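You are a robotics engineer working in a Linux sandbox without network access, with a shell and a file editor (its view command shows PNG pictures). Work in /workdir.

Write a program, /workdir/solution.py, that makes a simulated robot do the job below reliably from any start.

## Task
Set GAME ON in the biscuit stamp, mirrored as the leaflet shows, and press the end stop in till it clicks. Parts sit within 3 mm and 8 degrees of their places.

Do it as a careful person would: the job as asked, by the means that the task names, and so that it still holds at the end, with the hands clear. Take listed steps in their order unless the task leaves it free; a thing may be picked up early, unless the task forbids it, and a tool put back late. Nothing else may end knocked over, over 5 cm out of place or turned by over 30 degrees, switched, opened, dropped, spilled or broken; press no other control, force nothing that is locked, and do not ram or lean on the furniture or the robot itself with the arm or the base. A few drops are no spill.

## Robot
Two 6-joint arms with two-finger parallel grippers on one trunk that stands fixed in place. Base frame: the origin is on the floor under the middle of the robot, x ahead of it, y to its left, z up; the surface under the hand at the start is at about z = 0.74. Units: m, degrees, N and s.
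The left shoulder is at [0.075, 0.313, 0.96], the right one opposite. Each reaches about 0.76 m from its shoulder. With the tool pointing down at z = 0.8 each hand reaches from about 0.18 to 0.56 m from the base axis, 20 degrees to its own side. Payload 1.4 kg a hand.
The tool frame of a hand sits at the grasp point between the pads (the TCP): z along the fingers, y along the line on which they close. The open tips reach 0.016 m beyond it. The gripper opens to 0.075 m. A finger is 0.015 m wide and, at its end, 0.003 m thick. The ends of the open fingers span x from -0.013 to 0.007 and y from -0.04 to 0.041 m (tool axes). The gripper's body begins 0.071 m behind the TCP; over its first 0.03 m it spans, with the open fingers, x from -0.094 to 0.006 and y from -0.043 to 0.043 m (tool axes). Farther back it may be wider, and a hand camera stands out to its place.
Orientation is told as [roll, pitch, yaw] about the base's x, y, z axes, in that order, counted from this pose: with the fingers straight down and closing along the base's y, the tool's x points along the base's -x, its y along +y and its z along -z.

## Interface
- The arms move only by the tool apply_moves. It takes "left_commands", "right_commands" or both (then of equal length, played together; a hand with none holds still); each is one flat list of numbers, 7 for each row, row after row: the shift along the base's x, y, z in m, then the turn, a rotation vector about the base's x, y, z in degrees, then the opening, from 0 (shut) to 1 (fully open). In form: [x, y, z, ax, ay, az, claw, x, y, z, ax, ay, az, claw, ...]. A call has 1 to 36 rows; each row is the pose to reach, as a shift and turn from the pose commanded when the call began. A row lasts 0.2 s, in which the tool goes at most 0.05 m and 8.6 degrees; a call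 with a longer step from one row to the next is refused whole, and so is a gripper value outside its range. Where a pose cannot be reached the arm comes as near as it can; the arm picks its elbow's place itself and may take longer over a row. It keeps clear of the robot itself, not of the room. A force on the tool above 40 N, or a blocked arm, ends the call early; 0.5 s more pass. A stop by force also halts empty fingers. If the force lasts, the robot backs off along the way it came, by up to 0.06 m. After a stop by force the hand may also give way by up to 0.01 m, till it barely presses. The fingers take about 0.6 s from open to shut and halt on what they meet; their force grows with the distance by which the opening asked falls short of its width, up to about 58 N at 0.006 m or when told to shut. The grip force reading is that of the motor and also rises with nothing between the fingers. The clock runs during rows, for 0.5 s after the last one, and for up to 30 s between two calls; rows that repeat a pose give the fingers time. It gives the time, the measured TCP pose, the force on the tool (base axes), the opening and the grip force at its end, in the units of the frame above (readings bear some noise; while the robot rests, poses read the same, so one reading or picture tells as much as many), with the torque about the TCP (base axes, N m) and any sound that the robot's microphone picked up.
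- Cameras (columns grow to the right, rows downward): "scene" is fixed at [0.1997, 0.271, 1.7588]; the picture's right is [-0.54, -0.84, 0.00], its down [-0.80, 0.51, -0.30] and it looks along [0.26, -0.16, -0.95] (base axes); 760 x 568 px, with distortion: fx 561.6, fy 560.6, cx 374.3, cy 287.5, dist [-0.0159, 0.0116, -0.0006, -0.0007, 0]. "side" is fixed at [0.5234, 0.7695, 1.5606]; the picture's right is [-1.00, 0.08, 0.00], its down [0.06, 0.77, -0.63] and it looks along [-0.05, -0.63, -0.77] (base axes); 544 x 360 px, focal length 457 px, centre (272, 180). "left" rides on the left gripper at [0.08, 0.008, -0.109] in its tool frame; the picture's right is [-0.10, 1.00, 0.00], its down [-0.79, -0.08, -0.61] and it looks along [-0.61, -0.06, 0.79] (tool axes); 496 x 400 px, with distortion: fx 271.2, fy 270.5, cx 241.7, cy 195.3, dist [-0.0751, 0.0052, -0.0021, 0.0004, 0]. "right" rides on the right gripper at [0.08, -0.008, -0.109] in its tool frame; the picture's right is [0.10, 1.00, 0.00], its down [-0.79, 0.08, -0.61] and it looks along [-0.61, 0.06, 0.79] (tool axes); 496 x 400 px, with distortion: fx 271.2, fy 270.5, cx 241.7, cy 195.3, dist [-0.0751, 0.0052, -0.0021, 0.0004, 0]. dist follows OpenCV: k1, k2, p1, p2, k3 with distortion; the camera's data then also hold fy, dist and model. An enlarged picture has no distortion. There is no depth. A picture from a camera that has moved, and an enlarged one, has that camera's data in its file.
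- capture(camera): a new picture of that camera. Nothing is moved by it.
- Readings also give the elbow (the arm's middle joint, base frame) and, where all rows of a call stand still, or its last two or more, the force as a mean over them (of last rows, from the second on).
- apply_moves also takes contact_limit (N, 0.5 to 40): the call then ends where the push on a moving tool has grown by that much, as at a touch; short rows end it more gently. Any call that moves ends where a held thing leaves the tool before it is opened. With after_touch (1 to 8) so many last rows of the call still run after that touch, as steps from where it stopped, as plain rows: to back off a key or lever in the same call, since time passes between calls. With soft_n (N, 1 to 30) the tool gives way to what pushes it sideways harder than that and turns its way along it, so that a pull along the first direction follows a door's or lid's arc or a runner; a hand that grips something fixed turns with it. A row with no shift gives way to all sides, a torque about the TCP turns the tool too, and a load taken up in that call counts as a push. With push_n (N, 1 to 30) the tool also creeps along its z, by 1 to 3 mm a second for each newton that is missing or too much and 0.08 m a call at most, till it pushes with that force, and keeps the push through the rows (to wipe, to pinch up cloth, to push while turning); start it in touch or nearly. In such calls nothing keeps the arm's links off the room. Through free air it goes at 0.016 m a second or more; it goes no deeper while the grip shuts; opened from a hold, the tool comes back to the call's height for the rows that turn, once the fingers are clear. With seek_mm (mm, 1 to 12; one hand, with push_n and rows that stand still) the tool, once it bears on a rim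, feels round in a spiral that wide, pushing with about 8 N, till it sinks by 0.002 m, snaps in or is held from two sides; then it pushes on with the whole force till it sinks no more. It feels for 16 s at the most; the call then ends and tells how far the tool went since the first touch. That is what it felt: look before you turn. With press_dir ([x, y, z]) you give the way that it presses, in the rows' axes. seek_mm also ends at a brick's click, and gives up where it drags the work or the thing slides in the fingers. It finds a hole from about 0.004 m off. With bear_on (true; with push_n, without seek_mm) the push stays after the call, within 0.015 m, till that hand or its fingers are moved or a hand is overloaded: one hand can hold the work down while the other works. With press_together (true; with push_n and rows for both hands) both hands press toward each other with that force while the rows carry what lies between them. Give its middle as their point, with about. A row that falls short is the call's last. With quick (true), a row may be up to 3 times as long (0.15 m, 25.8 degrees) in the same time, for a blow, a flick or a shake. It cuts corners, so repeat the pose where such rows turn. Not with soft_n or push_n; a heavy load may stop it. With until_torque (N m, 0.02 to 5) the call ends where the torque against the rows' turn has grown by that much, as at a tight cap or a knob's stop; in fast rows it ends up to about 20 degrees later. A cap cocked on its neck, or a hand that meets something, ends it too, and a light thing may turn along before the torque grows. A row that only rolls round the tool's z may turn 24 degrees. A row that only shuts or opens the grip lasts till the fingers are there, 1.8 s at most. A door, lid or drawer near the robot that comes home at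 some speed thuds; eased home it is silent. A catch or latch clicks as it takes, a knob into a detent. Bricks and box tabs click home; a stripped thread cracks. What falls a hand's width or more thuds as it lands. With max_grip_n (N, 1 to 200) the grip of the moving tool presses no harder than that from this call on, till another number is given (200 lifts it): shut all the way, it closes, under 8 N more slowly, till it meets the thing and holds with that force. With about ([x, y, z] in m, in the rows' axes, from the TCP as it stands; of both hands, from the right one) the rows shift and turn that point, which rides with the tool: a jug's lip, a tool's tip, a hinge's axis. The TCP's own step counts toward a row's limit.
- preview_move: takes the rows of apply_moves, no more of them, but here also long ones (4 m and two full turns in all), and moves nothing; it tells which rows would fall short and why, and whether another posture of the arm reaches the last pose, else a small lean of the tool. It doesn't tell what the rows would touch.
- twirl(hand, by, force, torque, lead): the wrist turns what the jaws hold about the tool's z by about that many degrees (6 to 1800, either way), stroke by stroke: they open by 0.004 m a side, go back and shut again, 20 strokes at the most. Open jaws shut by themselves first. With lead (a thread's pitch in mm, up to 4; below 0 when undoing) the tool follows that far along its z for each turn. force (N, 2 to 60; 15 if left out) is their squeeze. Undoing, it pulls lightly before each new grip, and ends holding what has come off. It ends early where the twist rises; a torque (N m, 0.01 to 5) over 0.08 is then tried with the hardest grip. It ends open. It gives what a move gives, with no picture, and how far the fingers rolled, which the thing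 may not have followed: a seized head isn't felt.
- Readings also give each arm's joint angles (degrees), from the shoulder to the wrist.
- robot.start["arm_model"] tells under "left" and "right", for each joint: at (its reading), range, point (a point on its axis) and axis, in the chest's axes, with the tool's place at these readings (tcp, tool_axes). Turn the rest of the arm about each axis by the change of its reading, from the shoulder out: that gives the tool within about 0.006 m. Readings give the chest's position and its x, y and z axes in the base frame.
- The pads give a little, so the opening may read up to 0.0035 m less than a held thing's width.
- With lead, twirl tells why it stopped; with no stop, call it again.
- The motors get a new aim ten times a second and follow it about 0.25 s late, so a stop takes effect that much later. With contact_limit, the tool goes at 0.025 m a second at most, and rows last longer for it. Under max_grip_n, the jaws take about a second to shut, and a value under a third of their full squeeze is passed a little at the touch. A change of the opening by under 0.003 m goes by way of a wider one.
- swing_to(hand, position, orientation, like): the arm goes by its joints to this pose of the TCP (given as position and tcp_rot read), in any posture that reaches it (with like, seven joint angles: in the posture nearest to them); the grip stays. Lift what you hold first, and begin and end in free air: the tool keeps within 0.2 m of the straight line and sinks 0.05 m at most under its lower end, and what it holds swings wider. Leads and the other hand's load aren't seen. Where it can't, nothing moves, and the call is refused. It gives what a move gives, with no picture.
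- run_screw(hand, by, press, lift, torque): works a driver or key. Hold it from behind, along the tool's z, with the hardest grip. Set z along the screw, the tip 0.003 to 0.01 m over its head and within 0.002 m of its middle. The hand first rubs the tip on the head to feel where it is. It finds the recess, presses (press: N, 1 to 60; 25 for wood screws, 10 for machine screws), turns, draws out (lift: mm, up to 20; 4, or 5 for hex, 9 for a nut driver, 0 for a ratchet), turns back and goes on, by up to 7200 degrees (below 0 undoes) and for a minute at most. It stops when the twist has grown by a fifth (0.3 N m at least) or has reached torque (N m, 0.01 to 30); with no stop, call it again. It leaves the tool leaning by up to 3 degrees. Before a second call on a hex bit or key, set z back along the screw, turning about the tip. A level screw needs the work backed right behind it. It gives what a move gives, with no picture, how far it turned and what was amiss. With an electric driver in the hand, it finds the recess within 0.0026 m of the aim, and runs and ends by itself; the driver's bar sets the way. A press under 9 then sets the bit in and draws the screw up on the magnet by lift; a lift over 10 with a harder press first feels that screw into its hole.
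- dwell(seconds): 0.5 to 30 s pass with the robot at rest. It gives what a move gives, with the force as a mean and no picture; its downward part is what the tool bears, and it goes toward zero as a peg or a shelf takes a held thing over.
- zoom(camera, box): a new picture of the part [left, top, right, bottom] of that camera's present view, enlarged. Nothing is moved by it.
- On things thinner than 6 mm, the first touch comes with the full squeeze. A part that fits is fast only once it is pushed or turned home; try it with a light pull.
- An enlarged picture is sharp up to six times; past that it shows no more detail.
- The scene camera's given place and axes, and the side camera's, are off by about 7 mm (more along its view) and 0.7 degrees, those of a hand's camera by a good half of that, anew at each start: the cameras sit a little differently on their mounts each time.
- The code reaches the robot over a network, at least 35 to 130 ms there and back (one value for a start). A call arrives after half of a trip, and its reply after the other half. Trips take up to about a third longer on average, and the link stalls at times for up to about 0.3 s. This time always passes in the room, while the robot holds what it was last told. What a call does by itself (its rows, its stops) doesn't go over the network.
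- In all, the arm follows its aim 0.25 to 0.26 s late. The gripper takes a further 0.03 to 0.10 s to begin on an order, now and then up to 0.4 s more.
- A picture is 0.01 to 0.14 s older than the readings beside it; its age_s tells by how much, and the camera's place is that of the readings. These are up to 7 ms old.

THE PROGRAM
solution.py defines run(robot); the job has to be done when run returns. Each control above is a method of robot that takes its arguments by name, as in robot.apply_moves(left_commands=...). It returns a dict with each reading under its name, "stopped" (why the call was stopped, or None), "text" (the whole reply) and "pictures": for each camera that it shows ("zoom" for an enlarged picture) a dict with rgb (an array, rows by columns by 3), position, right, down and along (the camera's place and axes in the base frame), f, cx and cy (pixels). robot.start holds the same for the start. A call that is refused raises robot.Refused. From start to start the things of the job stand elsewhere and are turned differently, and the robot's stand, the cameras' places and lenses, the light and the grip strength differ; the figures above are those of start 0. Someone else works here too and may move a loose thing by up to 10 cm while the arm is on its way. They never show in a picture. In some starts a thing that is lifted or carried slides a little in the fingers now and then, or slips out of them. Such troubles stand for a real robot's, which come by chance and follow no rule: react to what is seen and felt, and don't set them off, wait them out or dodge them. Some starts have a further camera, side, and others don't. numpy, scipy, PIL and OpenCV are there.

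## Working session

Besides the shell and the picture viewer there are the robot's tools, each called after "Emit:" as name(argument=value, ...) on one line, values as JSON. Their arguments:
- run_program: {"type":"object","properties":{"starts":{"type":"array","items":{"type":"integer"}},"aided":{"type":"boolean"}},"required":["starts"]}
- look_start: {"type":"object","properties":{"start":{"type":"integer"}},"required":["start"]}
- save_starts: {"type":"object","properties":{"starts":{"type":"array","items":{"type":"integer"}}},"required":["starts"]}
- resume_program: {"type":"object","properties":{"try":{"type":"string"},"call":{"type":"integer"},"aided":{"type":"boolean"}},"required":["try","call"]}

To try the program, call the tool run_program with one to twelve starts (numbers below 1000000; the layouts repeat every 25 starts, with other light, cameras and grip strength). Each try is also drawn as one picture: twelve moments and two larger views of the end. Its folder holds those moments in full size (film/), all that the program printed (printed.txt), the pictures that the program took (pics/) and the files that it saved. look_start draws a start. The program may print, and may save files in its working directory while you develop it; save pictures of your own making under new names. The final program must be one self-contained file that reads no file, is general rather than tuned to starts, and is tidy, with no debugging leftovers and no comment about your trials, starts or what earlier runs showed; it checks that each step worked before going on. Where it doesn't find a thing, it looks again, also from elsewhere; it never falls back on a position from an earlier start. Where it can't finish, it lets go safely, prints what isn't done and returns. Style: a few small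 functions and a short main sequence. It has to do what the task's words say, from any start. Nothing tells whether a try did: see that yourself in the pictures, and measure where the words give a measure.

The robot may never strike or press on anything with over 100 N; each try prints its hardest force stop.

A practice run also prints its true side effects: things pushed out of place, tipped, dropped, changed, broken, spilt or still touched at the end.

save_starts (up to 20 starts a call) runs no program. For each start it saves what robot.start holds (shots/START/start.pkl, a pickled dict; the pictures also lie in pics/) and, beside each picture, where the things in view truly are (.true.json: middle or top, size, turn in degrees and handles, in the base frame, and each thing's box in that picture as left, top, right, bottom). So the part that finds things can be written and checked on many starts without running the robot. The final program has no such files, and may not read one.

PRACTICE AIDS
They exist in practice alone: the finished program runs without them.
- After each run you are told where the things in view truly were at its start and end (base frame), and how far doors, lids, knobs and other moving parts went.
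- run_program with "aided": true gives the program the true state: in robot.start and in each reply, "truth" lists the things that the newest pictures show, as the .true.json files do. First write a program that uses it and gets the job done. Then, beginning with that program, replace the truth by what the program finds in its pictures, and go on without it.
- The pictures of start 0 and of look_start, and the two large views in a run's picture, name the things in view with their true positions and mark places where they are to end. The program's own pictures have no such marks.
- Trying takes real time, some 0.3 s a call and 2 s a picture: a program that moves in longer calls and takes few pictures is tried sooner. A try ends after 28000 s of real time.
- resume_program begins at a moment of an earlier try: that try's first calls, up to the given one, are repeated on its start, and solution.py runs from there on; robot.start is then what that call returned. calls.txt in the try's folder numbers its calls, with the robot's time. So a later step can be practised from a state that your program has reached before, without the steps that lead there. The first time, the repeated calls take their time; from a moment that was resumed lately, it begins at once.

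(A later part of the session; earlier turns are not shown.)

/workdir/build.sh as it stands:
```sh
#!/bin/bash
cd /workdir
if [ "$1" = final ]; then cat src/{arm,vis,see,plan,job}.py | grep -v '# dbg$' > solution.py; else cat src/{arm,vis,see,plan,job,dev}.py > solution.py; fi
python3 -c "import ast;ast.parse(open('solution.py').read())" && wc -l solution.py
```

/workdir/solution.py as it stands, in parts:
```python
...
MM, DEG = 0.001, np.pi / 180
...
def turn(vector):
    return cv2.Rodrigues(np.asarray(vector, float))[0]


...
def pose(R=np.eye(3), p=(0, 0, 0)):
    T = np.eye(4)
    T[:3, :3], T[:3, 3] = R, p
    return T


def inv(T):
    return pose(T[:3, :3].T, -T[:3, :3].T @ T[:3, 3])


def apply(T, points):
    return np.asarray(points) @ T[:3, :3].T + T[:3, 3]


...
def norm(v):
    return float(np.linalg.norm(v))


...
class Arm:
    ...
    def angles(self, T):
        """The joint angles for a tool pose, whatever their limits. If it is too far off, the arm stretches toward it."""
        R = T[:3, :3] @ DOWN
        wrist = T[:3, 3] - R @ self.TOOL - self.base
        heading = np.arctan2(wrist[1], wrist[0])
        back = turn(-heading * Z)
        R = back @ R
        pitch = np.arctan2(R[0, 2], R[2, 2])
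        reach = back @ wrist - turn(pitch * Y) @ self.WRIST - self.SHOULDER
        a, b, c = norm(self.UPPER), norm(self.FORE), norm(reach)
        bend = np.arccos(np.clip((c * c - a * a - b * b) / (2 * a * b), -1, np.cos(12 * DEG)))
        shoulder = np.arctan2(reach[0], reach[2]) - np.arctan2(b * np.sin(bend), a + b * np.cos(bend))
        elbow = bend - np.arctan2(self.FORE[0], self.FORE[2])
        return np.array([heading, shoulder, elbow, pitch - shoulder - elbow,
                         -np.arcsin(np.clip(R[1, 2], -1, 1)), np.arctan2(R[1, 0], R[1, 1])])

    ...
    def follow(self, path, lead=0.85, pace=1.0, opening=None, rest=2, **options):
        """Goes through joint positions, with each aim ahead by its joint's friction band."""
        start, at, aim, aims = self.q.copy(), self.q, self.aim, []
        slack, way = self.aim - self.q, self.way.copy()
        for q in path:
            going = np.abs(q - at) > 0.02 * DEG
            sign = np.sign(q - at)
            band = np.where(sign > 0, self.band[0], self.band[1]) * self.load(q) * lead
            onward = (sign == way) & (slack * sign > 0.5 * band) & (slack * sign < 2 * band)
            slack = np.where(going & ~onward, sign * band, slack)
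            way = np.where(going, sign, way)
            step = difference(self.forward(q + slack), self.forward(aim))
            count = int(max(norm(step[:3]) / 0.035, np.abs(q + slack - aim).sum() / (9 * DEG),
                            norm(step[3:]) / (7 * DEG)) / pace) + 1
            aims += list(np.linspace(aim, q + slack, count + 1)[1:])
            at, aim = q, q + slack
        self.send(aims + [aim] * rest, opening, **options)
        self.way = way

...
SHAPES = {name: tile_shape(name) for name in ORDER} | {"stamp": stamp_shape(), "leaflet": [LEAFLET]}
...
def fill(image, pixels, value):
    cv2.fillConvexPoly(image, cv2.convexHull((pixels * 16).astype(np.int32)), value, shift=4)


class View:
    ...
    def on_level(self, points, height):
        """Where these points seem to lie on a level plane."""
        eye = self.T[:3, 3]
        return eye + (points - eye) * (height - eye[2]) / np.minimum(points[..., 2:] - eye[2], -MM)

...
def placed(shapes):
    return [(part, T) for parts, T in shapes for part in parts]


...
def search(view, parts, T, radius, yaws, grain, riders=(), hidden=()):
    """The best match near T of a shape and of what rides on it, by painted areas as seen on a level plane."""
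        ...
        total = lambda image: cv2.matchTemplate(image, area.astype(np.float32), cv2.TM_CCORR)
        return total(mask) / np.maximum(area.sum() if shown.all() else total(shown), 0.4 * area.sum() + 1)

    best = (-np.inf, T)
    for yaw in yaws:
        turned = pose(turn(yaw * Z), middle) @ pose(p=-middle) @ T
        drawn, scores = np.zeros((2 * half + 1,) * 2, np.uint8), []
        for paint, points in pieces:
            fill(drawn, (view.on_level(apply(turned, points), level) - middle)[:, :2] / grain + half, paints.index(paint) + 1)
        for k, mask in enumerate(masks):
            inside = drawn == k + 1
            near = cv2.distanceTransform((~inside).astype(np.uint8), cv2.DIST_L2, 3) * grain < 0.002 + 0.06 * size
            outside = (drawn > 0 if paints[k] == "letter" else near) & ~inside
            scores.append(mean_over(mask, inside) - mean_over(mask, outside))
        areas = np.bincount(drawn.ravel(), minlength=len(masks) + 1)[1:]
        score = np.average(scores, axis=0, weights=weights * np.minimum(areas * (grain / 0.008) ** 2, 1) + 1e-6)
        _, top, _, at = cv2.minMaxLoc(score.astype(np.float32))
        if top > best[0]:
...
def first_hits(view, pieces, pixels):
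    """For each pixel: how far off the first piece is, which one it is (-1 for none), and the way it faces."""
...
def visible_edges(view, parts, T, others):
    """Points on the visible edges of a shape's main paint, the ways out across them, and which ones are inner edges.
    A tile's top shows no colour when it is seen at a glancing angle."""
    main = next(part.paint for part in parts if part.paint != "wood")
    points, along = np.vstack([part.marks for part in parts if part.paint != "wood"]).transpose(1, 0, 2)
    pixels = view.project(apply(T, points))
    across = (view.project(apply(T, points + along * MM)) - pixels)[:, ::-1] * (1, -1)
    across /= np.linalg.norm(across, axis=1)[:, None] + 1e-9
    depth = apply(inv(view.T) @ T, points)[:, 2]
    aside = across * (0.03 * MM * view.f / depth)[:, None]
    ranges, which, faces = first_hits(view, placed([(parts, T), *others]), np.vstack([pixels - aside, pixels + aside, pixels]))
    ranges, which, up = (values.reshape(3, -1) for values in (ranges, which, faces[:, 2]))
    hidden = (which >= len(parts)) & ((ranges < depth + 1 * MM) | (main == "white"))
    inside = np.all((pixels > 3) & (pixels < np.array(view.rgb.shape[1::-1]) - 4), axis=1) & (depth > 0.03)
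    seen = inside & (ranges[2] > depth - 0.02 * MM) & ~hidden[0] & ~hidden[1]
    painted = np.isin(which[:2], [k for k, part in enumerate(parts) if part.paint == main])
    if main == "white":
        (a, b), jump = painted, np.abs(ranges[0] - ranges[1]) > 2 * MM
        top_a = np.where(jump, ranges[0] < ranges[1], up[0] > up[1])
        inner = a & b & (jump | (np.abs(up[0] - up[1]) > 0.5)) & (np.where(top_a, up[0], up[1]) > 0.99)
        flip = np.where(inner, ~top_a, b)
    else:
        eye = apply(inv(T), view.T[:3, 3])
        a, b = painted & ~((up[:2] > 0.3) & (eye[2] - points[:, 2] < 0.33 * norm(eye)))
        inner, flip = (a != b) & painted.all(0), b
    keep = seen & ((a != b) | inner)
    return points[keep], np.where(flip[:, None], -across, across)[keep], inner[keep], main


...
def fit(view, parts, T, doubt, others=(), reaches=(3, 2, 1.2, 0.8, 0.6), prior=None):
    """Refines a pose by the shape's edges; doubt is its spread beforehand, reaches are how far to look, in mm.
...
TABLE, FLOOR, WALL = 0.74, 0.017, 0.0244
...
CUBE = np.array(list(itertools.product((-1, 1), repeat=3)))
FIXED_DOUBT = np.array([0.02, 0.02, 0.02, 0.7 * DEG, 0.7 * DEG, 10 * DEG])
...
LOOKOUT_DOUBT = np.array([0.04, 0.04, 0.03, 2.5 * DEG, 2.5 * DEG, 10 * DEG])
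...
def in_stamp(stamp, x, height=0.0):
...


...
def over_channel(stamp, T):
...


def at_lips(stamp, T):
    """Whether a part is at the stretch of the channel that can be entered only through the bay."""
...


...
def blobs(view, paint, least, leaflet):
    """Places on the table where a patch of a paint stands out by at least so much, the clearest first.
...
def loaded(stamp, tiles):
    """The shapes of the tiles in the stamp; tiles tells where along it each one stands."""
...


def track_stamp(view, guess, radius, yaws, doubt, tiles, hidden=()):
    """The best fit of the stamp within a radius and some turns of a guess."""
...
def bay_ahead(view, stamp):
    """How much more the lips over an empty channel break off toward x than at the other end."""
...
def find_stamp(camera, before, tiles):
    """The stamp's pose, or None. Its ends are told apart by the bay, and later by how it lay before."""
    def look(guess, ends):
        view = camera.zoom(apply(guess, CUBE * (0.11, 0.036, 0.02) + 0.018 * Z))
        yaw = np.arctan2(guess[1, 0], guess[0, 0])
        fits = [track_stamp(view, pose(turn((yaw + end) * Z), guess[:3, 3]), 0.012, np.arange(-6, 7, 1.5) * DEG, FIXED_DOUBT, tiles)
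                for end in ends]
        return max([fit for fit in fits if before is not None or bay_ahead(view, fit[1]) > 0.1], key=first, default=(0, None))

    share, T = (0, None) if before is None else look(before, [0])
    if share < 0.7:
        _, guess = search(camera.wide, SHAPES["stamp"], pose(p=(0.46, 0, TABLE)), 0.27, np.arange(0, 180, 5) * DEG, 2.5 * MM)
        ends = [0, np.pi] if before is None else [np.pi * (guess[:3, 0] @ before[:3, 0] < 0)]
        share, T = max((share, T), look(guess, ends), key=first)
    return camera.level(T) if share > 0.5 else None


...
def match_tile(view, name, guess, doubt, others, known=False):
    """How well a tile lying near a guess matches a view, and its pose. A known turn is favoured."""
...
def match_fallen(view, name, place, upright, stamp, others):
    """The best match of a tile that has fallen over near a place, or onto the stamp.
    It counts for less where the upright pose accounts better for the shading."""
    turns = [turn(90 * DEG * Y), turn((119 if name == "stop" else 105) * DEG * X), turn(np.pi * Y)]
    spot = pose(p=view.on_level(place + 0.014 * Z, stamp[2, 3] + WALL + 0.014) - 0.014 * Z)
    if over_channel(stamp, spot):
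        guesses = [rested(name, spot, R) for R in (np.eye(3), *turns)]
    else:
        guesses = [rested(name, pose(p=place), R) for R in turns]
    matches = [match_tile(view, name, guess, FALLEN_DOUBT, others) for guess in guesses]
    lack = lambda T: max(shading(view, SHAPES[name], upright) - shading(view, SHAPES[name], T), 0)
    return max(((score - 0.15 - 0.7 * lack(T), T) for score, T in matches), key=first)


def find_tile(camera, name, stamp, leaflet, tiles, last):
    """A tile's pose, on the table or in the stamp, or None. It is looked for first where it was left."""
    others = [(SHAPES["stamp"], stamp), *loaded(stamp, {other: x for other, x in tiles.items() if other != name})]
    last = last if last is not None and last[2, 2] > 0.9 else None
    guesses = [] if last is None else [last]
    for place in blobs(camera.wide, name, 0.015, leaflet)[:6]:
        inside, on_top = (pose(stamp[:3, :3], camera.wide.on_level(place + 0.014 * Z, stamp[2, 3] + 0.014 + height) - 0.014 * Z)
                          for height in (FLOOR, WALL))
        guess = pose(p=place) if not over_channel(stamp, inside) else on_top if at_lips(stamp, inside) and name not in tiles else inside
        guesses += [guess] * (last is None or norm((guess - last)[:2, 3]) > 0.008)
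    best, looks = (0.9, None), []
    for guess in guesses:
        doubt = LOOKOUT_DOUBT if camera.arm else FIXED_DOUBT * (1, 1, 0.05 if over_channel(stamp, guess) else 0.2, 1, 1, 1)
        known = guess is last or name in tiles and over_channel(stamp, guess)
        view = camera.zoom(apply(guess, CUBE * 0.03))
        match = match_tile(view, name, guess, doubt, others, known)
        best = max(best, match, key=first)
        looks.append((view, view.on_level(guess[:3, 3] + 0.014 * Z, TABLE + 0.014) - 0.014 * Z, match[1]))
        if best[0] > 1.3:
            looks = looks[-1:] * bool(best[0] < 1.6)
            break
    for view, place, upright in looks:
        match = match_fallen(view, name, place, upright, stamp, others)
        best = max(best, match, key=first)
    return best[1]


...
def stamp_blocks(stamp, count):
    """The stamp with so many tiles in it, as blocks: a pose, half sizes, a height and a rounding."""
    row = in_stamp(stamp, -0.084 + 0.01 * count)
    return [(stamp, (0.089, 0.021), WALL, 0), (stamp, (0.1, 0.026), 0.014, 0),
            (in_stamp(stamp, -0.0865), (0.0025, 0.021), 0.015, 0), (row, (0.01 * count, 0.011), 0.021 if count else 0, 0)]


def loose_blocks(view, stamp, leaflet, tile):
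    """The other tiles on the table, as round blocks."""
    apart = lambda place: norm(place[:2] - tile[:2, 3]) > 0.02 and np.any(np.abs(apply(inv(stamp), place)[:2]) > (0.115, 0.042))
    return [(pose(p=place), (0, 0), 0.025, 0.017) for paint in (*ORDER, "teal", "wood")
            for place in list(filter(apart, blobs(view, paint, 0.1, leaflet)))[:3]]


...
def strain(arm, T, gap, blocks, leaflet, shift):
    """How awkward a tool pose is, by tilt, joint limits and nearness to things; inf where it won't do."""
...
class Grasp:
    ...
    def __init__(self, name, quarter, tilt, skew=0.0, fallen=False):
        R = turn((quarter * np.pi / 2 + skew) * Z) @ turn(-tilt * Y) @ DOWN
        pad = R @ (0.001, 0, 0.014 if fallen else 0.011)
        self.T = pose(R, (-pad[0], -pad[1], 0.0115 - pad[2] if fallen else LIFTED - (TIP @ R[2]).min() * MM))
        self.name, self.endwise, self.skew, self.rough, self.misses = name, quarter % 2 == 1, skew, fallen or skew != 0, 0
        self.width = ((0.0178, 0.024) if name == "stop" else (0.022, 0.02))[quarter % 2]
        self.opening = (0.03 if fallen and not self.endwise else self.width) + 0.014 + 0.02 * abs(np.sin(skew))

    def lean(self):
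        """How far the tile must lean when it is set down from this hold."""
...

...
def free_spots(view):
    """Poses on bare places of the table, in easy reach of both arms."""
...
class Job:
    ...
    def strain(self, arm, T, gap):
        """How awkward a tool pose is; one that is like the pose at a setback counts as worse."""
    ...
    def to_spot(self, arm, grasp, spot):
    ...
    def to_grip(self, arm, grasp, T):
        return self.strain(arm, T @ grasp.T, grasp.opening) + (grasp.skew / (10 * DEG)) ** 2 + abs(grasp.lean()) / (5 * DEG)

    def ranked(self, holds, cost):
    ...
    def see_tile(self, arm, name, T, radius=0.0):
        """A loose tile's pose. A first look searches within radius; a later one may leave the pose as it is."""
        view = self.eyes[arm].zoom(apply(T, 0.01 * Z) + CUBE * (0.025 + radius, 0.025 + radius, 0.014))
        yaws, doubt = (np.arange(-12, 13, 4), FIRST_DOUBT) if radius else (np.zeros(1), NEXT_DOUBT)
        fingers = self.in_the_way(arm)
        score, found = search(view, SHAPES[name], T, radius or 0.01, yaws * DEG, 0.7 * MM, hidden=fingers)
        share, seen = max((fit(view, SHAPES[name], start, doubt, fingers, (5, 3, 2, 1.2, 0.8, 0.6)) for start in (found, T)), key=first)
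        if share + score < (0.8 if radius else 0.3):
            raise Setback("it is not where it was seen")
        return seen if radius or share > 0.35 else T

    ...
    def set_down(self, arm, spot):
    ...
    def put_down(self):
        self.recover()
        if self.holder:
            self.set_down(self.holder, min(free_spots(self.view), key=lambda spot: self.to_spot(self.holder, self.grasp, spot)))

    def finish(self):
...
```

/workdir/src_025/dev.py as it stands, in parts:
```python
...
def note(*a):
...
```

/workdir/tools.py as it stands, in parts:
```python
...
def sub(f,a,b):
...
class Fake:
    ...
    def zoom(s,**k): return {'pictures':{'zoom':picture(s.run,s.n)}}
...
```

```bash
cd /workdir && python3 - <<'E'
from tools import *
sub('arm','start, at, aim, aims = self.q.copy(), self.q, self.aim, []','at, aim, aims = self.q, self.aim, []')
sub('arm','"""The joint angles for a tool pose, whatever their limits. If it is too far off, the arm stretches toward it."""',
 '"""The joint angles for a tool pose, whatever their limits. The arm stretches toward one too far off."""')
sub('vis','''            fill(drawn, (view.on_level(apply(turned, points), level) - middle)[:, :2] / grain + half, paints.index(paint) + 1)
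''','''            outline = (view.on_level(apply(turned, points), level) - middle)[:, :2] / grain + half
            fill(drawn, outline, paints.index(paint) + 1)
''')
sub('vis','''    ranges, which, faces = first_hits(view, placed([(parts, T), *others]), np.vstack([pixels - aside, pixels + aside, pixels]))
''','''    probes = np.vstack([pixels - aside, pixels + aside, pixels])
    ranges, which, faces = first_hits(view, placed([(parts, T), *others]), probes)
''')
sub('see','''        yaw = np.arctan2(guess[1, 0], guess[0, 0])
        fits = [track_stamp(view, pose(turn((yaw + end) * Z), guess[:3, 3]), 0.012, np.arange(-6, 7, 1.5) * DEG, FIXED_DOUBT, tiles)
                for end in ends]
''','''        starts = [pose(turn((np.arctan2(guess[1, 0], guess[0, 0]) + end) * Z), guess[:3, 3]) for end in ends]
        fits = [track_stamp(view, start, 0.012, np.arange(-6, 7, 1.5) * DEG, FIXED_DOUBT, tiles) for start in starts]
''')
sub('see','''        return max([fit for fit in fits if before is not None or bay_ahead(view, fit[1]) > 0.1], key=first, default=(0, None))
''','''        fits = [(share, T) for share, T in fits if before is not None or bay_ahead(view, T) > 0.1]
        return max(fits, key=first, default=(0, None))
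''')
sub('see','''        _, guess = search(camera.wide, SHAPES["stamp"], pose(p=(0.46, 0, TABLE)), 0.27, np.arange(0, 180, 5) * DEG, 2.5 * MM)
''','''        middle = pose(p=(0.46, 0, TABLE))
        _, guess = search(camera.wide, SHAPES["stamp"], middle, 0.27, np.arange(0, 180, 5) * DEG, 2.5 * MM)
''')
# find_tile: guesses split out
sub('see','''def find_tile(camera, name, stamp, leaflet, tiles, last):
    """A tile's pose, on the table or in the stamp, or None. It is looked for first where it was left."""
    others = [(SHAPES["stamp"], stamp), *loaded(stamp, {other: x for other, x in tiles.items() if other != name})]
    last = last if last is not None and last[2, 2] > 0.9 else None
    guesses = [] if last is None else [last]
    for place in blobs(camera.wide, name, 0.015, leaflet)[:6]:
        inside, on_top = (pose(stamp[:3, :3], camera.wide.on_level(place + 0.014 * Z, stamp[2, 3] + 0.014 + height) - 0.014 * Z)
                          for height in (FLOOR, WALL))
        guess = pose(p=place) if not over_channel(stamp, inside) else on_top if at_lips(stamp, inside) and name not in tiles else inside
        guesses += [guess] * (last is None or norm((guess - last)[:2, 3]) > 0.008)
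    best, looks = (0.9, None), []
    for guess in guesses:
        doubt = LOOKOUT_DOUBT if camera.arm else FIXED_DOUBT * (1, 1, 0.05 if over_channel(stamp, guess) else 0.2, 1, 1, 1)
        known = guess is last or name in tiles and over_channel(stamp, guess)
        view = camera.zoom(apply(guess, CUBE * 0.03))
        match = match_tile(view, name, guess, doubt, others, known)
        note("tile", camera.name, name, *match)  # dbg
        best = max(best, match, key=first)
        looks.append((view, view.on_level(guess[:3, 3] + 0.014 * Z, TABLE + 0.014) - 0.014 * Z, match[1]))
''','''def standing_on(view, place, height):
    """Where a tile that seems to stand at a place is, if it really stands at this height."""
    return view.on_level(place + 0.014 * Z, height + 0.014) - 0.014 * Z


def guess_tile(view, place, stamp, put_in):
    """A first guess at the pose of a tile seen at a place: on the table, in the channel or on top of it."""
    inside, on_top = (pose(stamp[:3, :3], standing_on(view, place, stamp[2, 3] + height)) for height in (FLOOR, WALL))
    if not over_channel(stamp, inside):
        return pose(p=place)
    return on_top if at_lips(stamp, inside) and not put_in else inside


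def find_tile(camera, name, stamp, leaflet, tiles, last):
    """A tile's pose, on the table or in the stamp, or None. It is looked for first where it was left."""
    others = [(SHAPES["stamp"], stamp), *loaded(stamp, {other: x for other, x in tiles.items() if other != name})]
    places = blobs(camera.wide, name, 0.015, leaflet)[:6]
    guesses = [guess_tile(camera.wide, place, stamp, name in tiles) for place in places]
    if last is not None and last[2, 2] > 0.9:
        guesses = [last] + [guess for guess in guesses if norm((guess - last)[:2, 3]) > 0.008]
    best, looks = (0.9, None), []
    for guess in guesses:
        inside = over_channel(stamp, guess)
        doubt = LOOKOUT_DOUBT if camera.arm else FIXED_DOUBT * (1, 1, 0.05 if inside else 0.2, 1, 1, 1)
        view = camera.zoom(apply(guess, CUBE * 0.03))
        match = match_tile(view, name, guess, doubt, others, guess is last or inside and name in tiles)
        note("tile", camera.name, name, *match)  # dbg
        best = max(best, match, key=first)
        looks.append((view, standing_on(view, guess[:3, 3], TABLE), match[1]))
''')
sub('see','spot = pose(p=view.on_level(place + 0.014 * Z, stamp[2, 3] + WALL + 0.014) - 0.014 * Z)','spot = pose(p=standing_on(view, place, stamp[2, 3] + WALL))')
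sub('plan','''    return [(stamp, (0.089, 0.021), WALL, 0), (stamp, (0.1, 0.026), 0.014, 0),
            (in_stamp(stamp, -0.0865), (0.0025, 0.021), 0.015, 0), (row, (0.01 * count, 0.011), 0.021 if count else 0, 0)]
''','''    return [(stamp, (0.089, 0.021), WALL, 0), (stamp, (0.1, 0.026), 0.014, 0),
            (in_stamp(stamp, -0.0865), (0.0025, 0.021), 0.015, 0),
            (row, (0.01 * count, 0.011), 0.021 if count else 0, 0)]
''')
sub('plan','''    apart = lambda place: norm(place[:2] - tile[:2, 3]) > 0.02 and np.any(np.abs(apply(inv(stamp), place)[:2]) > (0.115, 0.042))
''','''    def apart(place):
        return norm(place[:2] - tile[:2, 3]) > 0.02 and np.any(np.abs(apply(inv(stamp), place)[:2]) > (0.115, 0.042))

''')
sub('plan','''        self.name, self.endwise, self.skew, self.rough, self.misses = name, quarter % 2 == 1, skew, fallen or skew != 0, 0
''','''        self.name, self.skew, self.misses = name, skew, 0
        self.endwise, self.rough = quarter % 2 == 1, fallen or skew != 0
''')
sub('job','''        return self.strain(arm, T @ grasp.T, grasp.opening) + (grasp.skew / (10 * DEG)) ** 2 + abs(grasp.lean()) / (5 * DEG)
''','''        askew = (grasp.skew / (10 * DEG)) ** 2 + abs(grasp.lean()) / (5 * DEG)
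        return self.strain(arm, T @ grasp.T, grasp.opening) + askew
''')
sub('job','''        share, seen = max((fit(view, SHAPES[name], start, doubt, fingers, (5, 3, 2, 1.2, 0.8, 0.6)) for start in (found, T)), key=first)
''','''        fits = [fit(view, SHAPES[name], start, doubt, fingers, (5, 3, 2, 1.2, 0.8, 0.6)) for start in (found, T)]
        share, seen = max(fits, key=first)
''')
sub('job','''            self.set_down(self.holder, min(free_spots(self.view), key=lambda spot: self.to_spot(self.holder, self.grasp, spot)))
''','''            cost = lambda spot: self.to_spot(self.holder, self.grasp, spot)
            self.set_down(self.holder, min(free_spots(self.view), key=cost))
''')
E
./build.sh final; python3 tidy.py | head -3; awk 'length>120{print FILENAME":"FNR": "$0}' solution.py
```

```text
1396 solution.py
False 120 0
['# ---------------------------------------------------------------- shapes (in mm)', '# ---------------------------------------------------------------- pictures', '# ---------------------------------------------------------------- fitting shapes to pictures', '# ---------------------------------------------------------------- finding the parts', '# ---------------------------------------------------------------- choosing grasps', '# ---------------------------------------------------------------- the job', '    # ------------------------------------------------------------ the table as a whole', '    # ------------------------------------------------------------ looking from a hand', '    # ------------------------------------------------------------ the steps']
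[(40, 'search'), (35, 'insert'), (32, 'slide'), (28, 'visible_edges'), (27, 'advance'), (26, 'pick'), (26, 'edge_offsets'), (25, 'fit'), (22, 'find_tile'), (21, 'plan'), (19, 'press'), (18, 'strain'), (18, 'follow'), (16, 'track_stamp')]
```

```bash
cd /workdir && ./build.sh && OMP_NUM_THREADS=1 timeout 550 python3 t6.py 0 5 2>&1 | cut -c1-200 | tail -20
```

```text
1454 solution.py
0 N:lx30(2.3) O:lx30(2.3) blank:ly30*(6.6) E:lx30(2.3) M:ly20*(5.1) A:lx30(2.3) G:lx5*(4.4) stop:ry35(6.6) 6
5 N:ry20(1.0) O:ly15(0.5) blank:lx15(1.6) E:lx52s15*(15.4 L30) M:ly35(4.2) A:rx10(0.5) G:ly15(0.5) stop:ry25(1.4) 4
```

Emit:
run_program(starts=[125,126,127,128,129,130,131,132,133,134,135,136])

```text
start 125: the program ran to its end; ended at 1204 s after 613 calls; force stops 0; side effects: none; picture: runs/026_start125/film.png
truly, at the start (base frame, m): biscuit stamp middle [0.551, 0.072, 0.756], turned -96.0 degrees; purple letter tile middle [0.36, 0.064, 0.75], turned -64.0 degrees; blue letter tile middle [0.377, 0.3, 0.75], turned -41.0 degrees; blank tile middle [0.619, 0.424, 0.749], turned 49.0 degrees; green letter tile middle [0.448, 0.109, 0.75], turned -111.0 degrees; pink letter tile middle [0.58, 0.225, 0.754], turned 119.0 degrees; orange letter tile middle [0.463, -0.028, 0.75], turned -179.0 degrees; red letter tile middle [0.369, 0.371, 0.75], turned -130.0 degrees; end stop middle [0.41, -0.108, 0.749], turned 172.0 degrees; teal letter tile middle [0.568, 0.29, 0.754], turned -90.0 degrees; grey tile tray middle [0.568, 0.29, 0.745], turned -90.0 degrees; brown letter tile middle [0.52, -0.23, 0.754], turned -96.0 degrees; cream tile tray middle [0.554, -0.178, 0.745], turned -88.0 degrees
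truly, at the end (base frame, m): biscuit stamp middle [0.546, 0.068, 0.756], turned -99.0 degrees; purple letter tile middle [0.557, 0.141, 0.768], turned -99.0 degrees; blue letter tile middle [0.554, 0.121, 0.768], turned -99.0 degrees; blank tile middle [0.551, 0.101, 0.767], turned 81.0 degrees; green letter tile middle [0.549, 0.082, 0.768], turned -99.0 degrees; pink letter tile middle [0.546, 0.062, 0.768], turned -99.0 degrees; orange letter tile middle [0.542, 0.042, 0.768], turned -99.0 degrees; red letter tile middle [0.54, 0.022, 0.768], turned -99.0 degrees; end stop middle [0.536, -0.002, 0.767], turned -98.0 degrees; brown letter tile middle [0.52, -0.23, 0.754], turned -96.0 degrees; teal letter tile middle [0.568, 0.29, 0.754], turned -90.0 degrees; grey tile tray middle [0.568, 0.29, 0.745], turned -90.0 degrees; cream tile tray middle [0.554, -0.178, 0.745], turned -88.0 degrees
GAME ON is set and the end stop has clicked in.

start 126: the program ran to its end; ended at 1168 s after 586 calls; force stops 0; side effects: none; picture: runs/026_start126/film.png
truly, at the start (base frame, m): biscuit stamp middle [0.408, 0.091, 0.756], turned -180.0 degrees; purple letter tile middle [0.547, -0.309, 0.75], turned 43.0 degrees; blue letter tile middle [0.451, 0.232, 0.75], turned 161.0 degrees; blank tile middle [0.617, 0.29, 0.753], turned 133.0 degrees; green letter tile middle [0.544, -0.056, 0.75], turned -107.0 degrees; pink letter tile middle [0.353, 0.157, 0.75], turned 152.0 degrees; orange letter tile middle [0.415, -0.181, 0.75], turned -68.0 degrees; red letter tile middle [0.528, 0.226, 0.754], turned 156.0 degrees; end stop middle [0.671, -0.304, 0.749], turned -84.0 degrees; brown letter tile middle [0.519, -0.22, 0.754], turned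 -98.0 degrees; cream tile tray middle [0.555, -0.17, 0.745], turned -90.0 degrees; teal letter tile middle [0.555, 0.3, 0.754], turned -90.0 degrees; grey tile tray middle [0.555, 0.3, 0.745], turned -90.0 degrees
truly, at the end (base frame, m): biscuit stamp middle [0.408, 0.091, 0.756], turned -180.0 degrees; purple letter tile middle [0.482, 0.092, 0.768], turned 0.0 degrees; blue letter tile middle [0.462, 0.091, 0.768], turned -180.0 degrees; blank tile middle [0.442, 0.092, 0.767], turned 0.0 degrees; green letter tile middle [0.422, 0.091, 0.768], turned -180.0 degrees; pink letter tile middle [0.402, 0.092, 0.768], turned -180.0 degrees; orange letter tile middle [0.382, 0.091, 0.768], turned -180.0 degrees; red letter tile middle [0.362, 0.091, 0.768], turned -180.0 degrees; end stop middle [0.337, 0.091, 0.767], turned 1.0 degrees; brown letter tile middle [0.519, -0.22, 0.754], turned -98.0 degrees; teal letter tile middle [0.555, 0.3, 0.754], turned -90.0 degrees; grey tile tray middle [0.555, 0.3, 0.745], turned -90.0 degrees; cream tile tray middle [0.555, -0.17, 0.745], turned -90.0 degrees
GAME ON is set and the end stop has clicked in.

start 127: the program ran to its end; ended at 1176 s after 622 calls; force stops 0; side effects: none; picture: runs/026_start127/film.png
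truly, at the start (base frame, m): biscuit stamp middle [0.446, 0.098, 0.756], turned -2.0 degrees; purple letter tile middle [0.456, -0.037, 0.75], turned -157.0 degrees; blue letter tile middle [0.539, -0.022, 0.75], turned 27.0 degrees; blank tile middle [0.571, 0.175, 0.749], turned -38.0 degrees; green letter tile middle [0.473, 0.019, 0.75], turned -138.0 degrees; pink letter tile middle [0.621, 0.362, 0.75], turned -157.0 degrees; orange letter tile middle [0.405, -0.099, 0.75], turned 90.0 degrees; red letter tile middle [0.351, 0.295, 0.75], turned 0.0 degrees; end stop middle [0.44, -0.149, 0.753], turned 9.0 degrees; teal letter tile middle [0.5, 0.306, 0.754], turned -93.0 degrees; grey tile tray middle [0.5, 0.306, 0.745], turned -93.0 degrees; brown letter tile middle [0.469, -0.22, 0.754], turned -98.0 degrees; cream tile tray middle [0.505, -0.17, 0.745], turned -90.0 degrees; stamp leaflet middle [0.751, 0.049, 0.873], turned -84.0 degrees
truly, at the end (base frame, m): biscuit stamp middle [0.452, 0.099, 0.756], turned -1.0 degrees; purple letter tile middle [0.378, 0.1, 0.768], turned 179.0 degrees; blue letter tile middle [0.398, 0.1, 0.768], turned -1.0 degrees; blank tile middle [0.418, 0.099, 0.767], turned -1.0 degrees; green letter tile middle [0.438, 0.099, 0.768], turned -1.0 degrees; pink letter tile middle [0.458, 0.098, 0.768], turned -1.0 degrees; orange letter tile middle [0.478, 0.098, 0.768], turned -1.0 degrees; red letter tile middle [0.498, 0.098, 0.768], turned -1.0 degrees; end stop middle [0.523, 0.098, 0.767], turned -1.0 degrees; brown letter tile middle [0.469, -0.22, 0.754], turned -98.0 degrees; teal letter tile middle [0.5, 0.306, 0.754], turned -93.0 degrees; grey tile tray middle [0.5, 0.306, 0.745], turned -93.0 degrees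; cream tile tray middle [0.505, -0.17, 0.745], turned -90.0 degrees
GAME ON is set and the end stop has clicked in.

start 128: the program ran to its end; ended at 1099 s after 569 calls; force stops 0; side effects: none; picture: runs/026_start128/film.png
truly, at the start (base frame, m): biscuit stamp middle [0.496, -0.004, 0.756], turned -95.0 degrees; purple letter tile middle [0.647, -0.26, 0.75], turned 135.0 degrees; blue letter tile middle [0.482, 0.191, 0.754], turned -43.0 degrees; blank tile middle [0.423, 0.108, 0.749], turned 82.0 degrees; green letter tile middle [0.566, -0.014, 0.75], turned -174.0 degrees; pink letter tile middle [0.409, -0.047, 0.75], turned 6.0 degrees; orange letter tile middle [0.467, -0.226, 0.754], turned 67.0 degrees; red letter tile middle [0.488, 0.318, 0.754], turned 89.0 degrees; end stop middle [0.393, 0.01, 0.749], turned -178.0 degrees; brown letter tile middle [0.468, -0.271, 0.754], turned -96.0 degrees; cream tile tray middle [0.502, -0.22, 0.745], turned -88.0 degrees; teal letter tile middle [0.485, 0.252, 0.754], turned -87.0 degrees; grey tile tray middle [0.485, 0.252, 0.745], turned -87.0 degrees
truly, at the end (base frame, m): biscuit stamp middle [0.494, -0.003, 0.756], turned -96.0 degrees; purple letter tile middle [0.501, 0.07, 0.768], turned 84.0 degrees; blue letter tile middle [0.5, 0.05, 0.768], turned -96.0 degrees; blank tile middle [0.497, 0.031, 0.767], turned 84.0 degrees; green letter tile middle [0.495, 0.011, 0.768], turned -96.0 degrees; pink letter tile middle [0.494, -0.009, 0.768], turned -96.0 degrees; orange letter tile middle [0.491, -0.029, 0.768], turned -96.0 degrees; red letter tile middle [0.489, -0.049, 0.768], turned -96.0 degrees; end stop middle [0.487, -0.073, 0.767], turned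 -96.0 degrees; brown letter tile middle [0.468, -0.271, 0.754], turned -96.0 degrees; teal letter tile middle [0.485, 0.252, 0.754], turned -87.0 degrees; grey tile tray middle [0.485, 0.252, 0.745], turned -87.0 degrees; cream tile tray middle [0.502, -0.22, 0.745], turned -88.0 degrees
GAME ON is set and the end stop has clicked in.

start 129: the program ran to its end; ended at 1054 s after 568 calls; force stops 0; side effects: none; picture: runs/026_start129/film.png
truly, at the start (base frame, m): biscuit stamp middle [0.46, -0.051, 0.756], turned -93.0 degrees; purple letter tile middle [0.543, -0.128, 0.75], turned -87.0 degrees; blue letter tile middle [0.377, -0.109, 0.75], turned 97.0 degrees; blank tile middle [0.456, 0.24, 0.753], turned -30.0 degrees; green letter tile middle [0.593, -0.107, 0.75], turned -106.0 degrees; pink letter tile middle [0.45, 0.084, 0.75], turned 173.0 degrees; orange letter tile middle [0.369, 0.005, 0.75], turned 9.0 degrees; red letter tile middle [0.371, 0.196, 0.75], turned 52.0 degrees; end stop middle [0.463, -0.248, 0.753], turned -64.0 degrees; brown letter tile middle [0.469, -0.32, 0.754], turned -98.0 degrees; cream tile tray middle [0.505, -0.27, 0.745], turned -90.0 degrees; teal letter tile middle [0.511, 0.212, 0.754], turned -91.0 degrees; grey tile tray middle [0.511, 0.212, 0.745], turned -91.0 degrees; folded blue t-shirt middle [0.492, 0.721, 0.771], turned -89.0 degrees; folded navy t-shirt middle [0.495, 0.725, 0.75], turned -91.0 degrees
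truly, at the end (base frame, m): biscuit stamp middle [0.458, -0.058, 0.756], turned -93.0 degrees; purple letter tile middle [0.463, 0.015, 0.768], turned -93.0 degrees; blue letter tile middle [0.462, -0.005, 0.768], turned 87.0 degrees; blank tile middle [0.46, -0.025, 0.767], turned -93.0 degrees; green letter tile middle [0.459, -0.044, 0.768], turned -93.0 degrees; pink letter tile middle [0.458, -0.064, 0.768], turned -93.0 degrees; orange letter tile middle [0.457, -0.084, 0.768], turned -93.0 degrees; red letter tile middle [0.456, -0.104, 0.768], turned -93.0 degrees; end stop middle [0.454, -0.129, 0.767], turned 86.0 degrees; brown letter tile middle [0.469, -0.32, 0.754], turned -98.0 degrees; cream tile tray middle [0.505, -0.27, 0.745], turned -90.0 degrees; teal letter tile middle [0.511, 0.212, 0.754], turned -91.0 degrees; grey tile tray middle [0.511, 0.212, 0.745], turned -91.0 degrees
blank: it is not where it was seen
GAME ON is set and the end stop has clicked in.

start 130: the program ran to its end; ended at 1134 s after 588 calls; force stops 0; side effects: none; picture: runs/026_start130/film.png
truly, at the start (base frame, m): biscuit stamp middle [0.48, -0.058, 0.756], turned 177.0 degrees; purple letter tile middle [0.592, -0.293, 0.754], turned 142.0 degrees; blue letter tile middle [0.334, 0.238, 0.75], turned -4.0 degrees; blank tile middle [0.574, 0.237, 0.753], turned -95.0 degrees; green letter tile middle [0.659, 0.012, 0.75], turned -155.0 degrees; pink letter tile middle [0.599, 0.04, 0.75], turned -176.0 degrees; orange letter tile middle [0.535, -0.265, 0.754], turned 51.0 degrees; red letter tile middle [0.452, 0.309, 0.75], turned 159.0 degrees; end stop middle [0.613, -0.242, 0.753], turned -166.0 degrees; teal letter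 tile middle [0.555, 0.2, 0.754], turned -90.0 degrees; grey tile tray middle [0.555, 0.2, 0.745], turned -90.0 degrees; brown letter tile middle [0.521, -0.329, 0.754], turned -90.0 degrees; cream tile tray middle [0.551, -0.275, 0.745], turned -82.0 degrees
truly, at the end (base frame, m): biscuit stamp middle [0.475, -0.058, 0.756], turned 177.0 degrees; purple letter tile middle [0.548, -0.061, 0.768], turned 177.0 degrees; blue letter tile middle [0.528, -0.06, 0.768], turned -3.0 degrees; blank tile middle [0.508, -0.059, 0.767], turned 177.0 degrees; green letter tile middle [0.488, -0.058, 0.768], turned 177.0 degrees; pink letter tile middle [0.468, -0.057, 0.768], turned 177.0 degrees; orange letter tile middle [0.448, -0.056, 0.768], turned 177.0 degrees; red letter tile middle [0.428, -0.055, 0.768], turned 177.0 degrees; end stop middle [0.404, -0.053, 0.767], turned 176.0 degrees; brown letter tile middle [0.521, -0.329, 0.754], turned -90.0 degrees; cream tile tray middle [0.551, -0.275, 0.745], turned -82.0 degrees; teal letter tile middle [0.555, 0.2, 0.754], turned -90.0 degrees; grey tile tray middle [0.555, 0.2, 0.745], turned -90.0 degrees
GAME ON is set and the end stop has clicked in.

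start 131: the program ran to its end; ended at 1034 s after 530 calls; force stops 0; side effects: none; picture: runs/026_start131/film.png
truly, at the start (base frame, m): biscuit stamp middle [0.491, -0.082, 0.756], turned 157.0 degrees; purple letter tile middle [0.571, 0.03, 0.75], turned -172.0 degrees; blue letter tile middle [0.572, 0.203, 0.754], turned 7.0 degrees; blank tile middle [0.34, 0.163, 0.749], turned 23.0 degrees; green letter tile middle [0.453, -0.246, 0.754], turned -13.0 degrees; pink letter tile middle [0.447, 0.31, 0.75], turned 105.0 degrees; orange letter tile middle [0.47, -0.406, 0.75], turned 106.0 degrees; red letter tile middle [0.501, 0.016, 0.75], turned -157.0 degrees; end stop middle [0.387, 0.055, 0.749], turned 121.0 degrees; brown letter tile middle [0.469, -0.32, 0.754], turned -98.0 degrees; cream tile tray middle [0.505, -0.27, 0.745], turned -90.0 degrees; teal letter tile middle [0.505, 0.2, 0.754], turned -90.0 degrees; grey tile tray middle [0.505, 0.2, 0.745], turned -90.0 degrees; folded blue t-shirt middle [0.492, 0.721, 0.771], turned -89.0 degrees; folded navy t-shirt middle [0.495, 0.725, 0.75], turned -91.0 degrees; stamp leaflet middle [0.739, -0.123, 0.873], turned -82.0 degrees
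truly, at the end (base frame, m): biscuit stamp middle [0.491, -0.082, 0.756], turned 157.0 degrees; purple letter tile middle [0.559, -0.111, 0.768], turned 157.0 degrees; blue letter tile middle [0.541, -0.103, 0.768], turned -23.0 degrees; blank tile middle [0.522, -0.096, 0.767], turned -23.0 degrees; green letter tile middle [0.504, -0.088, 0.768], turned 157.0 degrees; pink letter tile middle [0.485, -0.08, 0.768], turned 157.0 degrees; orange letter tile middle [0.467, -0.072, 0.768], turned 157.0 degrees; red letter tile middle [0.449, -0.064, 0.768], turned 157.0 degrees; end stop middle [0.426, -0.054, 0.767], turned -22.0 degrees; brown letter tile middle [0.469, -0.32, 0.754], turned -98.0 degrees; cream tile tray middle [0.505, -0.27, 0.745], turned -90.0 degrees; teal letter tile middle [0.505, 0.2, 0.754], turned -90.0 degrees; grey tile tray middle [0.505, 0.2, 0.745], turned -90.0 degrees
GAME ON is set and the end stop has clicked in.

start 132: the program ran to its end; ended at 1219 s after 601 calls; force stops 0; side effects: none; picture: runs/026_start132/film.png
truly, at the start (base frame, m): biscuit stamp middle [0.556, -0.006, 0.756], turned -172.0 degrees; purple letter tile middle [0.525, 0.178, 0.75], turned -22.0 degrees; blue letter tile middle [0.393, 0.246, 0.75], turned -158.0 degrees; blank tile middle [0.623, 0.152, 0.749], turned -114.0 degrees; green letter tile middle [0.564, -0.299, 0.75], turned -3.0 degrees; pink letter tile middle [0.416, 0.363, 0.75], turned 149.0 degrees; orange letter tile middle [0.422, -0.082, 0.75], turned -1.0 degrees; red letter tile middle [0.438, 0.287, 0.75], turned 169.0 degrees; end stop middle [0.564, -0.105, 0.753], turned -133.0 degrees; brown letter tile middle [0.519, -0.22, 0.754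], turned -98.0 degrees; cream tile tray middle [0.555, -0.17, 0.745], turned -90.0 degrees; teal letter tile middle [0.557, 0.31, 0.754], turned -90.0 degrees; grey tile tray middle [0.557, 0.31, 0.745], turned -90.0 degrees
truly, at the end (base frame, m): biscuit stamp middle [0.558, -0.005, 0.756], turned -173.0 degrees; purple letter tile middle [0.631, 0.005, 0.768], turned 8.0 degrees; blue letter tile middle [0.611, 0.002, 0.768], turned -172.0 degrees; blank tile middle [0.591, -0.001, 0.767], turned -172.0 degrees; green letter tile middle [0.571, -0.003, 0.768], turned -172.0 degrees; pink letter tile middle [0.551, -0.006, 0.768], turned -172.0 degrees; orange letter tile middle [0.531, -0.009, 0.768], turned -172.0 degrees; red letter tile middle [0.512, -0.012, 0.768], turned -172.0 degrees; end stop middle [0.487, -0.015, 0.767], turned -172.0 degrees; brown letter tile middle [0.519, -0.22, 0.754], turned -98.0 degrees; teal letter tile middle [0.557, 0.31, 0.754], turned -90.0 degrees; grey tile tray middle [0.557, 0.31, 0.745], turned -90.0 degrees; cream tile tray middle [0.555, -0.17, 0.745], turned -90.0 degrees
GAME ON is set and the end stop has clicked in.

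start 133: the program ran to its end; ended at 1107 s after 572 calls; force stops 0; side effects: none; picture: runs/026_start133/film.png
truly, at the start (base frame, m): biscuit stamp middle [0.362, 0.077, 0.756], turned -24.0 degrees; purple letter tile middle [0.408, -0.022, 0.75], turned -14.0 degrees; blue letter tile middle [0.554, 0.438, 0.75], turned -170.0 degrees; blank tile middle [0.596, 0.303, 0.753], turned 165.0 degrees; green letter tile middle [0.524, -0.302, 0.75], turned -176.0 degrees; pink letter tile middle [0.378, 0.405, 0.75], turned 6.0 degrees; orange letter tile middle [0.58, 0.008, 0.75], turned 36.0 degrees; red letter tile middle [0.454, 0.438, 0.75], turned 141.0 degrees; end stop middle [0.536, 0.115, 0.749], turned 167.0 degrees; teal letter tile middle [0.529, 0.296, 0.754], turned -95.0 degrees; grey tile tray middle [0.529, 0.296, 0.745], turned -95.0 degrees; brown letter tile middle [0.469, -0.22, 0.754], turned -98.0 degrees; cream tile tray middle [0.505, -0.17, 0.745], turned -90.0 degrees
truly, at the end (base frame, m): biscuit stamp middle [0.362, 0.077, 0.756], turned -24.0 degrees; purple letter tile middle [0.294, 0.106, 0.768], turned -24.0 degrees; blue letter tile middle [0.313, 0.098, 0.768], turned 156.0 degrees; blank tile middle [0.331, 0.091, 0.767], turned 156.0 degrees; green letter tile middle [0.35, 0.083, 0.768], turned -24.0 degrees; pink letter tile middle [0.368, 0.074, 0.768], turned -24.0 degrees; orange letter tile middle [0.386, 0.067, 0.768], turned -24.0 degrees; red letter tile middle [0.404, 0.059, 0.768], turned -23.0 degrees; end stop middle [0.427, 0.049, 0.767], turned 156.0 degrees; brown letter tile middle [0.469, -0.22, 0.754], turned -98.0 degrees; teal letter tile middle [0.529, 0.296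, 0.754], turned -95.0 degrees; grey tile tray middle [0.529, 0.296, 0.745], turned -95.0 degrees; cream tile tray middle [0.505, -0.17, 0.745], turned -90.0 degrees
O: it is not where it was seen
GAME ON is set and the end stop has clicked in.

start 134: the program ran to its end; ended at 2278 s after 888 calls; force stops 1, the hardest at 40 N; side effects: none; picture: runs/026_start134/film.png
truly, at the start (base frame, m): biscuit stamp middle [0.493, 0.106, 0.756], turned -88.0 degrees; purple letter tile middle [0.59, -0.244, 0.75], turned 133.0 degrees; blue letter tile middle [0.36, 0.411, 0.75], turned 156.0 degrees; blank tile middle [0.614, 0.141, 0.749], turned 0.0 degrees; green letter tile middle [0.494, -0.053, 0.754], turned -170.0 degrees; pink letter tile middle [0.601, 0.084, 0.75], turned -99.0 degrees; orange letter tile middle [0.606, -0.106, 0.75], turned -172.0 degrees; red letter tile middle [0.339, 0.223, 0.75], turned -137.0 degrees; end stop middle [0.413, 0.014, 0.749], turned -75.0 degrees; brown letter tile middle [0.469, -0.17, 0.754], turned -98.0 degrees; teal letter tile middle [0.503, 0.367, 0.754], turned -86.0 degrees; grey tile tray middle [0.503, 0.367, 0.745], turned -86.0 degrees; cream tile tray middle [0.505, -0.12, 0.745], turned -90.0 degrees
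truly, at the end (base frame, m): biscuit stamp middle [0.492, 0.106, 0.756], turned -88.0 degrees; purple letter tile middle [0.49, 0.179, 0.768], turned 92.0 degrees; blue letter tile middle [0.491, 0.159, 0.768], turned 92.0 degrees; blank tile middle [0.492, 0.139, 0.767], turned -88.0 degrees; green letter tile middle [0.492, 0.119, 0.768], turned -88.0 degrees; pink letter tile middle [0.493, 0.099, 0.768], turned -88.0 degrees; orange letter tile middle [0.493, 0.079, 0.768], turned -88.0 degrees; red letter tile middle [0.493, 0.059, 0.768], turned -88.0 degrees; end stop middle [0.494, 0.035, 0.767], turned -89.0 degrees; teal letter tile middle [0.503, 0.367, 0.754], turned -86.0 degrees; brown letter tile middle [0.469, -0.17, 0.754], turned -98.0 degrees; grey tile tray middle [0.503, 0.367, 0.745], turned -86.0 degrees; cream tile tray middle [0.505, -0.12, 0.745], turned -90.0 degrees
N: it is not where it was seen
N: something may have been moved
N: it cannot reach the bay as it is held
N: something may have been moved
blank: the stamp is not where it was seen
E: the right arm stopped: stopped in row 6 (right hand): the held thing left the tool; the commanded pose is now the measured one
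A: it was not gripped squarely
A: the fingers did not get round it
A: the right arm stopped: stopped in row 3 (right hand): the force on the tool passed its limit at 40 N (the readings are from after the stop); the commanded pose is now the measured one
A: it is not where it was seen
A: it or the bay is out of reach
A: it is not where it was seen
A: something may have been moved
A: it was not gripped squarely
GAME ON is set and the end stop has clicked in.

start 135: the program ran to its end; ended at 1280 s after 612 calls; force stops 0; side effects: none; picture: runs/026_start135/film.png
truly, at the start (base frame, m): biscuit stamp middle [0.374, 0.003, 0.756], turned 161.0 degrees; purple letter tile middle [0.453, -0.218, 0.754], turned 98.0 degrees; blue letter tile middle [0.584, 0.063, 0.75], turned 139.0 degrees; blank tile middle [0.421, 0.384, 0.749], turned -155.0 degrees; green letter tile middle [0.517, -0.342, 0.75], turned 167.0 degrees; pink letter tile middle [0.53, 0.046, 0.75], turned 90.0 degrees; orange letter tile middle [0.511, -0.18, 0.754], turned 167.0 degrees; red letter tile middle [0.372, 0.282, 0.75], turned -45.0 degrees; end stop middle [0.381, -0.109, 0.749], turned -88.0 degrees; teal letter tile middle [0.506, 0.241, 0.754], turned -88.0 degrees; grey tile tray middle [0.506, 0.241, 0.745], turned -88.0 degrees; brown letter tile middle [0.475, -0.265, 0.754], turned -98.0 degrees
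truly, at the end (base frame, m): biscuit stamp middle [0.374, 0.003, 0.756], turned 161.0 degrees; purple letter tile middle [0.443, -0.022, 0.768], turned -19.0 degrees; blue letter tile middle [0.424, -0.015, 0.768], turned 161.0 degrees; blank tile middle [0.405, -0.009, 0.767], turned 161.0 degrees; green letter tile middle [0.386, -0.002, 0.768], turned 160.0 degrees; pink letter tile middle [0.368, 0.005, 0.768], turned 160.0 degrees; orange letter tile middle [0.349, 0.012, 0.768], turned 160.0 degrees; red letter tile middle [0.329, 0.018, 0.768], turned 159.0 degrees; end stop middle [0.307, 0.026, 0.767], turned 160.0 degrees; brown letter tile middle [0.475, -0.265, 0.754], turned -98.0 degrees; teal letter tile middle [0.506, 0.241, 0.754], turned -88.0 degrees; grey tile tray middle [0.506, 0.241, 0.745], turned -88.0 degrees; cream tile tray middle [0.511, -0.215, 0.745], turned -90.0 degrees
O: something may have been moved
GAME ON is set and the end stop has clicked in.

start 136: the program ran to its end; ended at 1204 s after 609 calls; force stops 0; side effects: none; picture: runs/026_start136/film.png
truly, at the start (base frame, m): biscuit stamp middle [0.436, -0.046, 0.756], turned -177.0 degrees; purple letter tile middle [0.495, -0.411, 0.75], turned -12.0 degrees; blue letter tile middle [0.494, 0.079, 0.75], turned -110.0 degrees; blank tile middle [0.312, 0.137, 0.749], turned -87.0 degrees; green letter tile middle [0.356, -0.213, 0.75], turned 175.0 degrees; pink letter tile middle [0.315, 0.023, 0.75], turned -94.0 degrees; orange letter tile middle [0.579, -0.017, 0.75], turned -42.0 degrees; red letter tile middle [0.493, 0.275, 0.754], turned 66.0 degrees; end stop middle [0.552, -0.283, 0.753], turned 119.0 degrees; brown letter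 tile middle [0.469, -0.32, 0.754], turned -98.0 degrees; teal letter tile middle [0.509, 0.208, 0.754], turned -87.0 degrees; cream tile tray middle [0.505, -0.27, 0.745], turned -90.0 degrees; grey tile tray middle [0.509, 0.208, 0.745], turned -87.0 degrees
truly, at the end (base frame, m): biscuit stamp middle [0.436, -0.046, 0.756], turned -177.0 degrees; purple letter tile middle [0.51, -0.042, 0.768], turned 3.0 degrees; blue letter tile middle [0.49, -0.043, 0.768], turned 3.0 degrees; blank tile middle [0.47, -0.044, 0.767], turned 3.0 degrees; green letter tile middle [0.45, -0.045, 0.768], turned -177.0 degrees; pink letter tile middle [0.43, -0.046, 0.768], turned -177.0 degrees; orange letter tile middle [0.41, -0.047, 0.768], turned -178.0 degrees; red letter tile middle [0.39, -0.048, 0.768], turned -178.0 degrees; end stop middle [0.366, -0.049, 0.767], turned -177.0 degrees; brown letter tile middle [0.469, -0.32, 0.754], turned -98.0 degrees; cream tile tray middle [0.505, -0.27, 0.745], turned -90.0 degrees; teal letter tile middle [0.509, 0.208, 0.754], turned -87.0 degrees; grey tile tray middle [0.509, 0.208, 0.745], turned -87.0 degrees
stop: it was not gripped squarely
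GAME ON is set and the end stop has clicked in.
```

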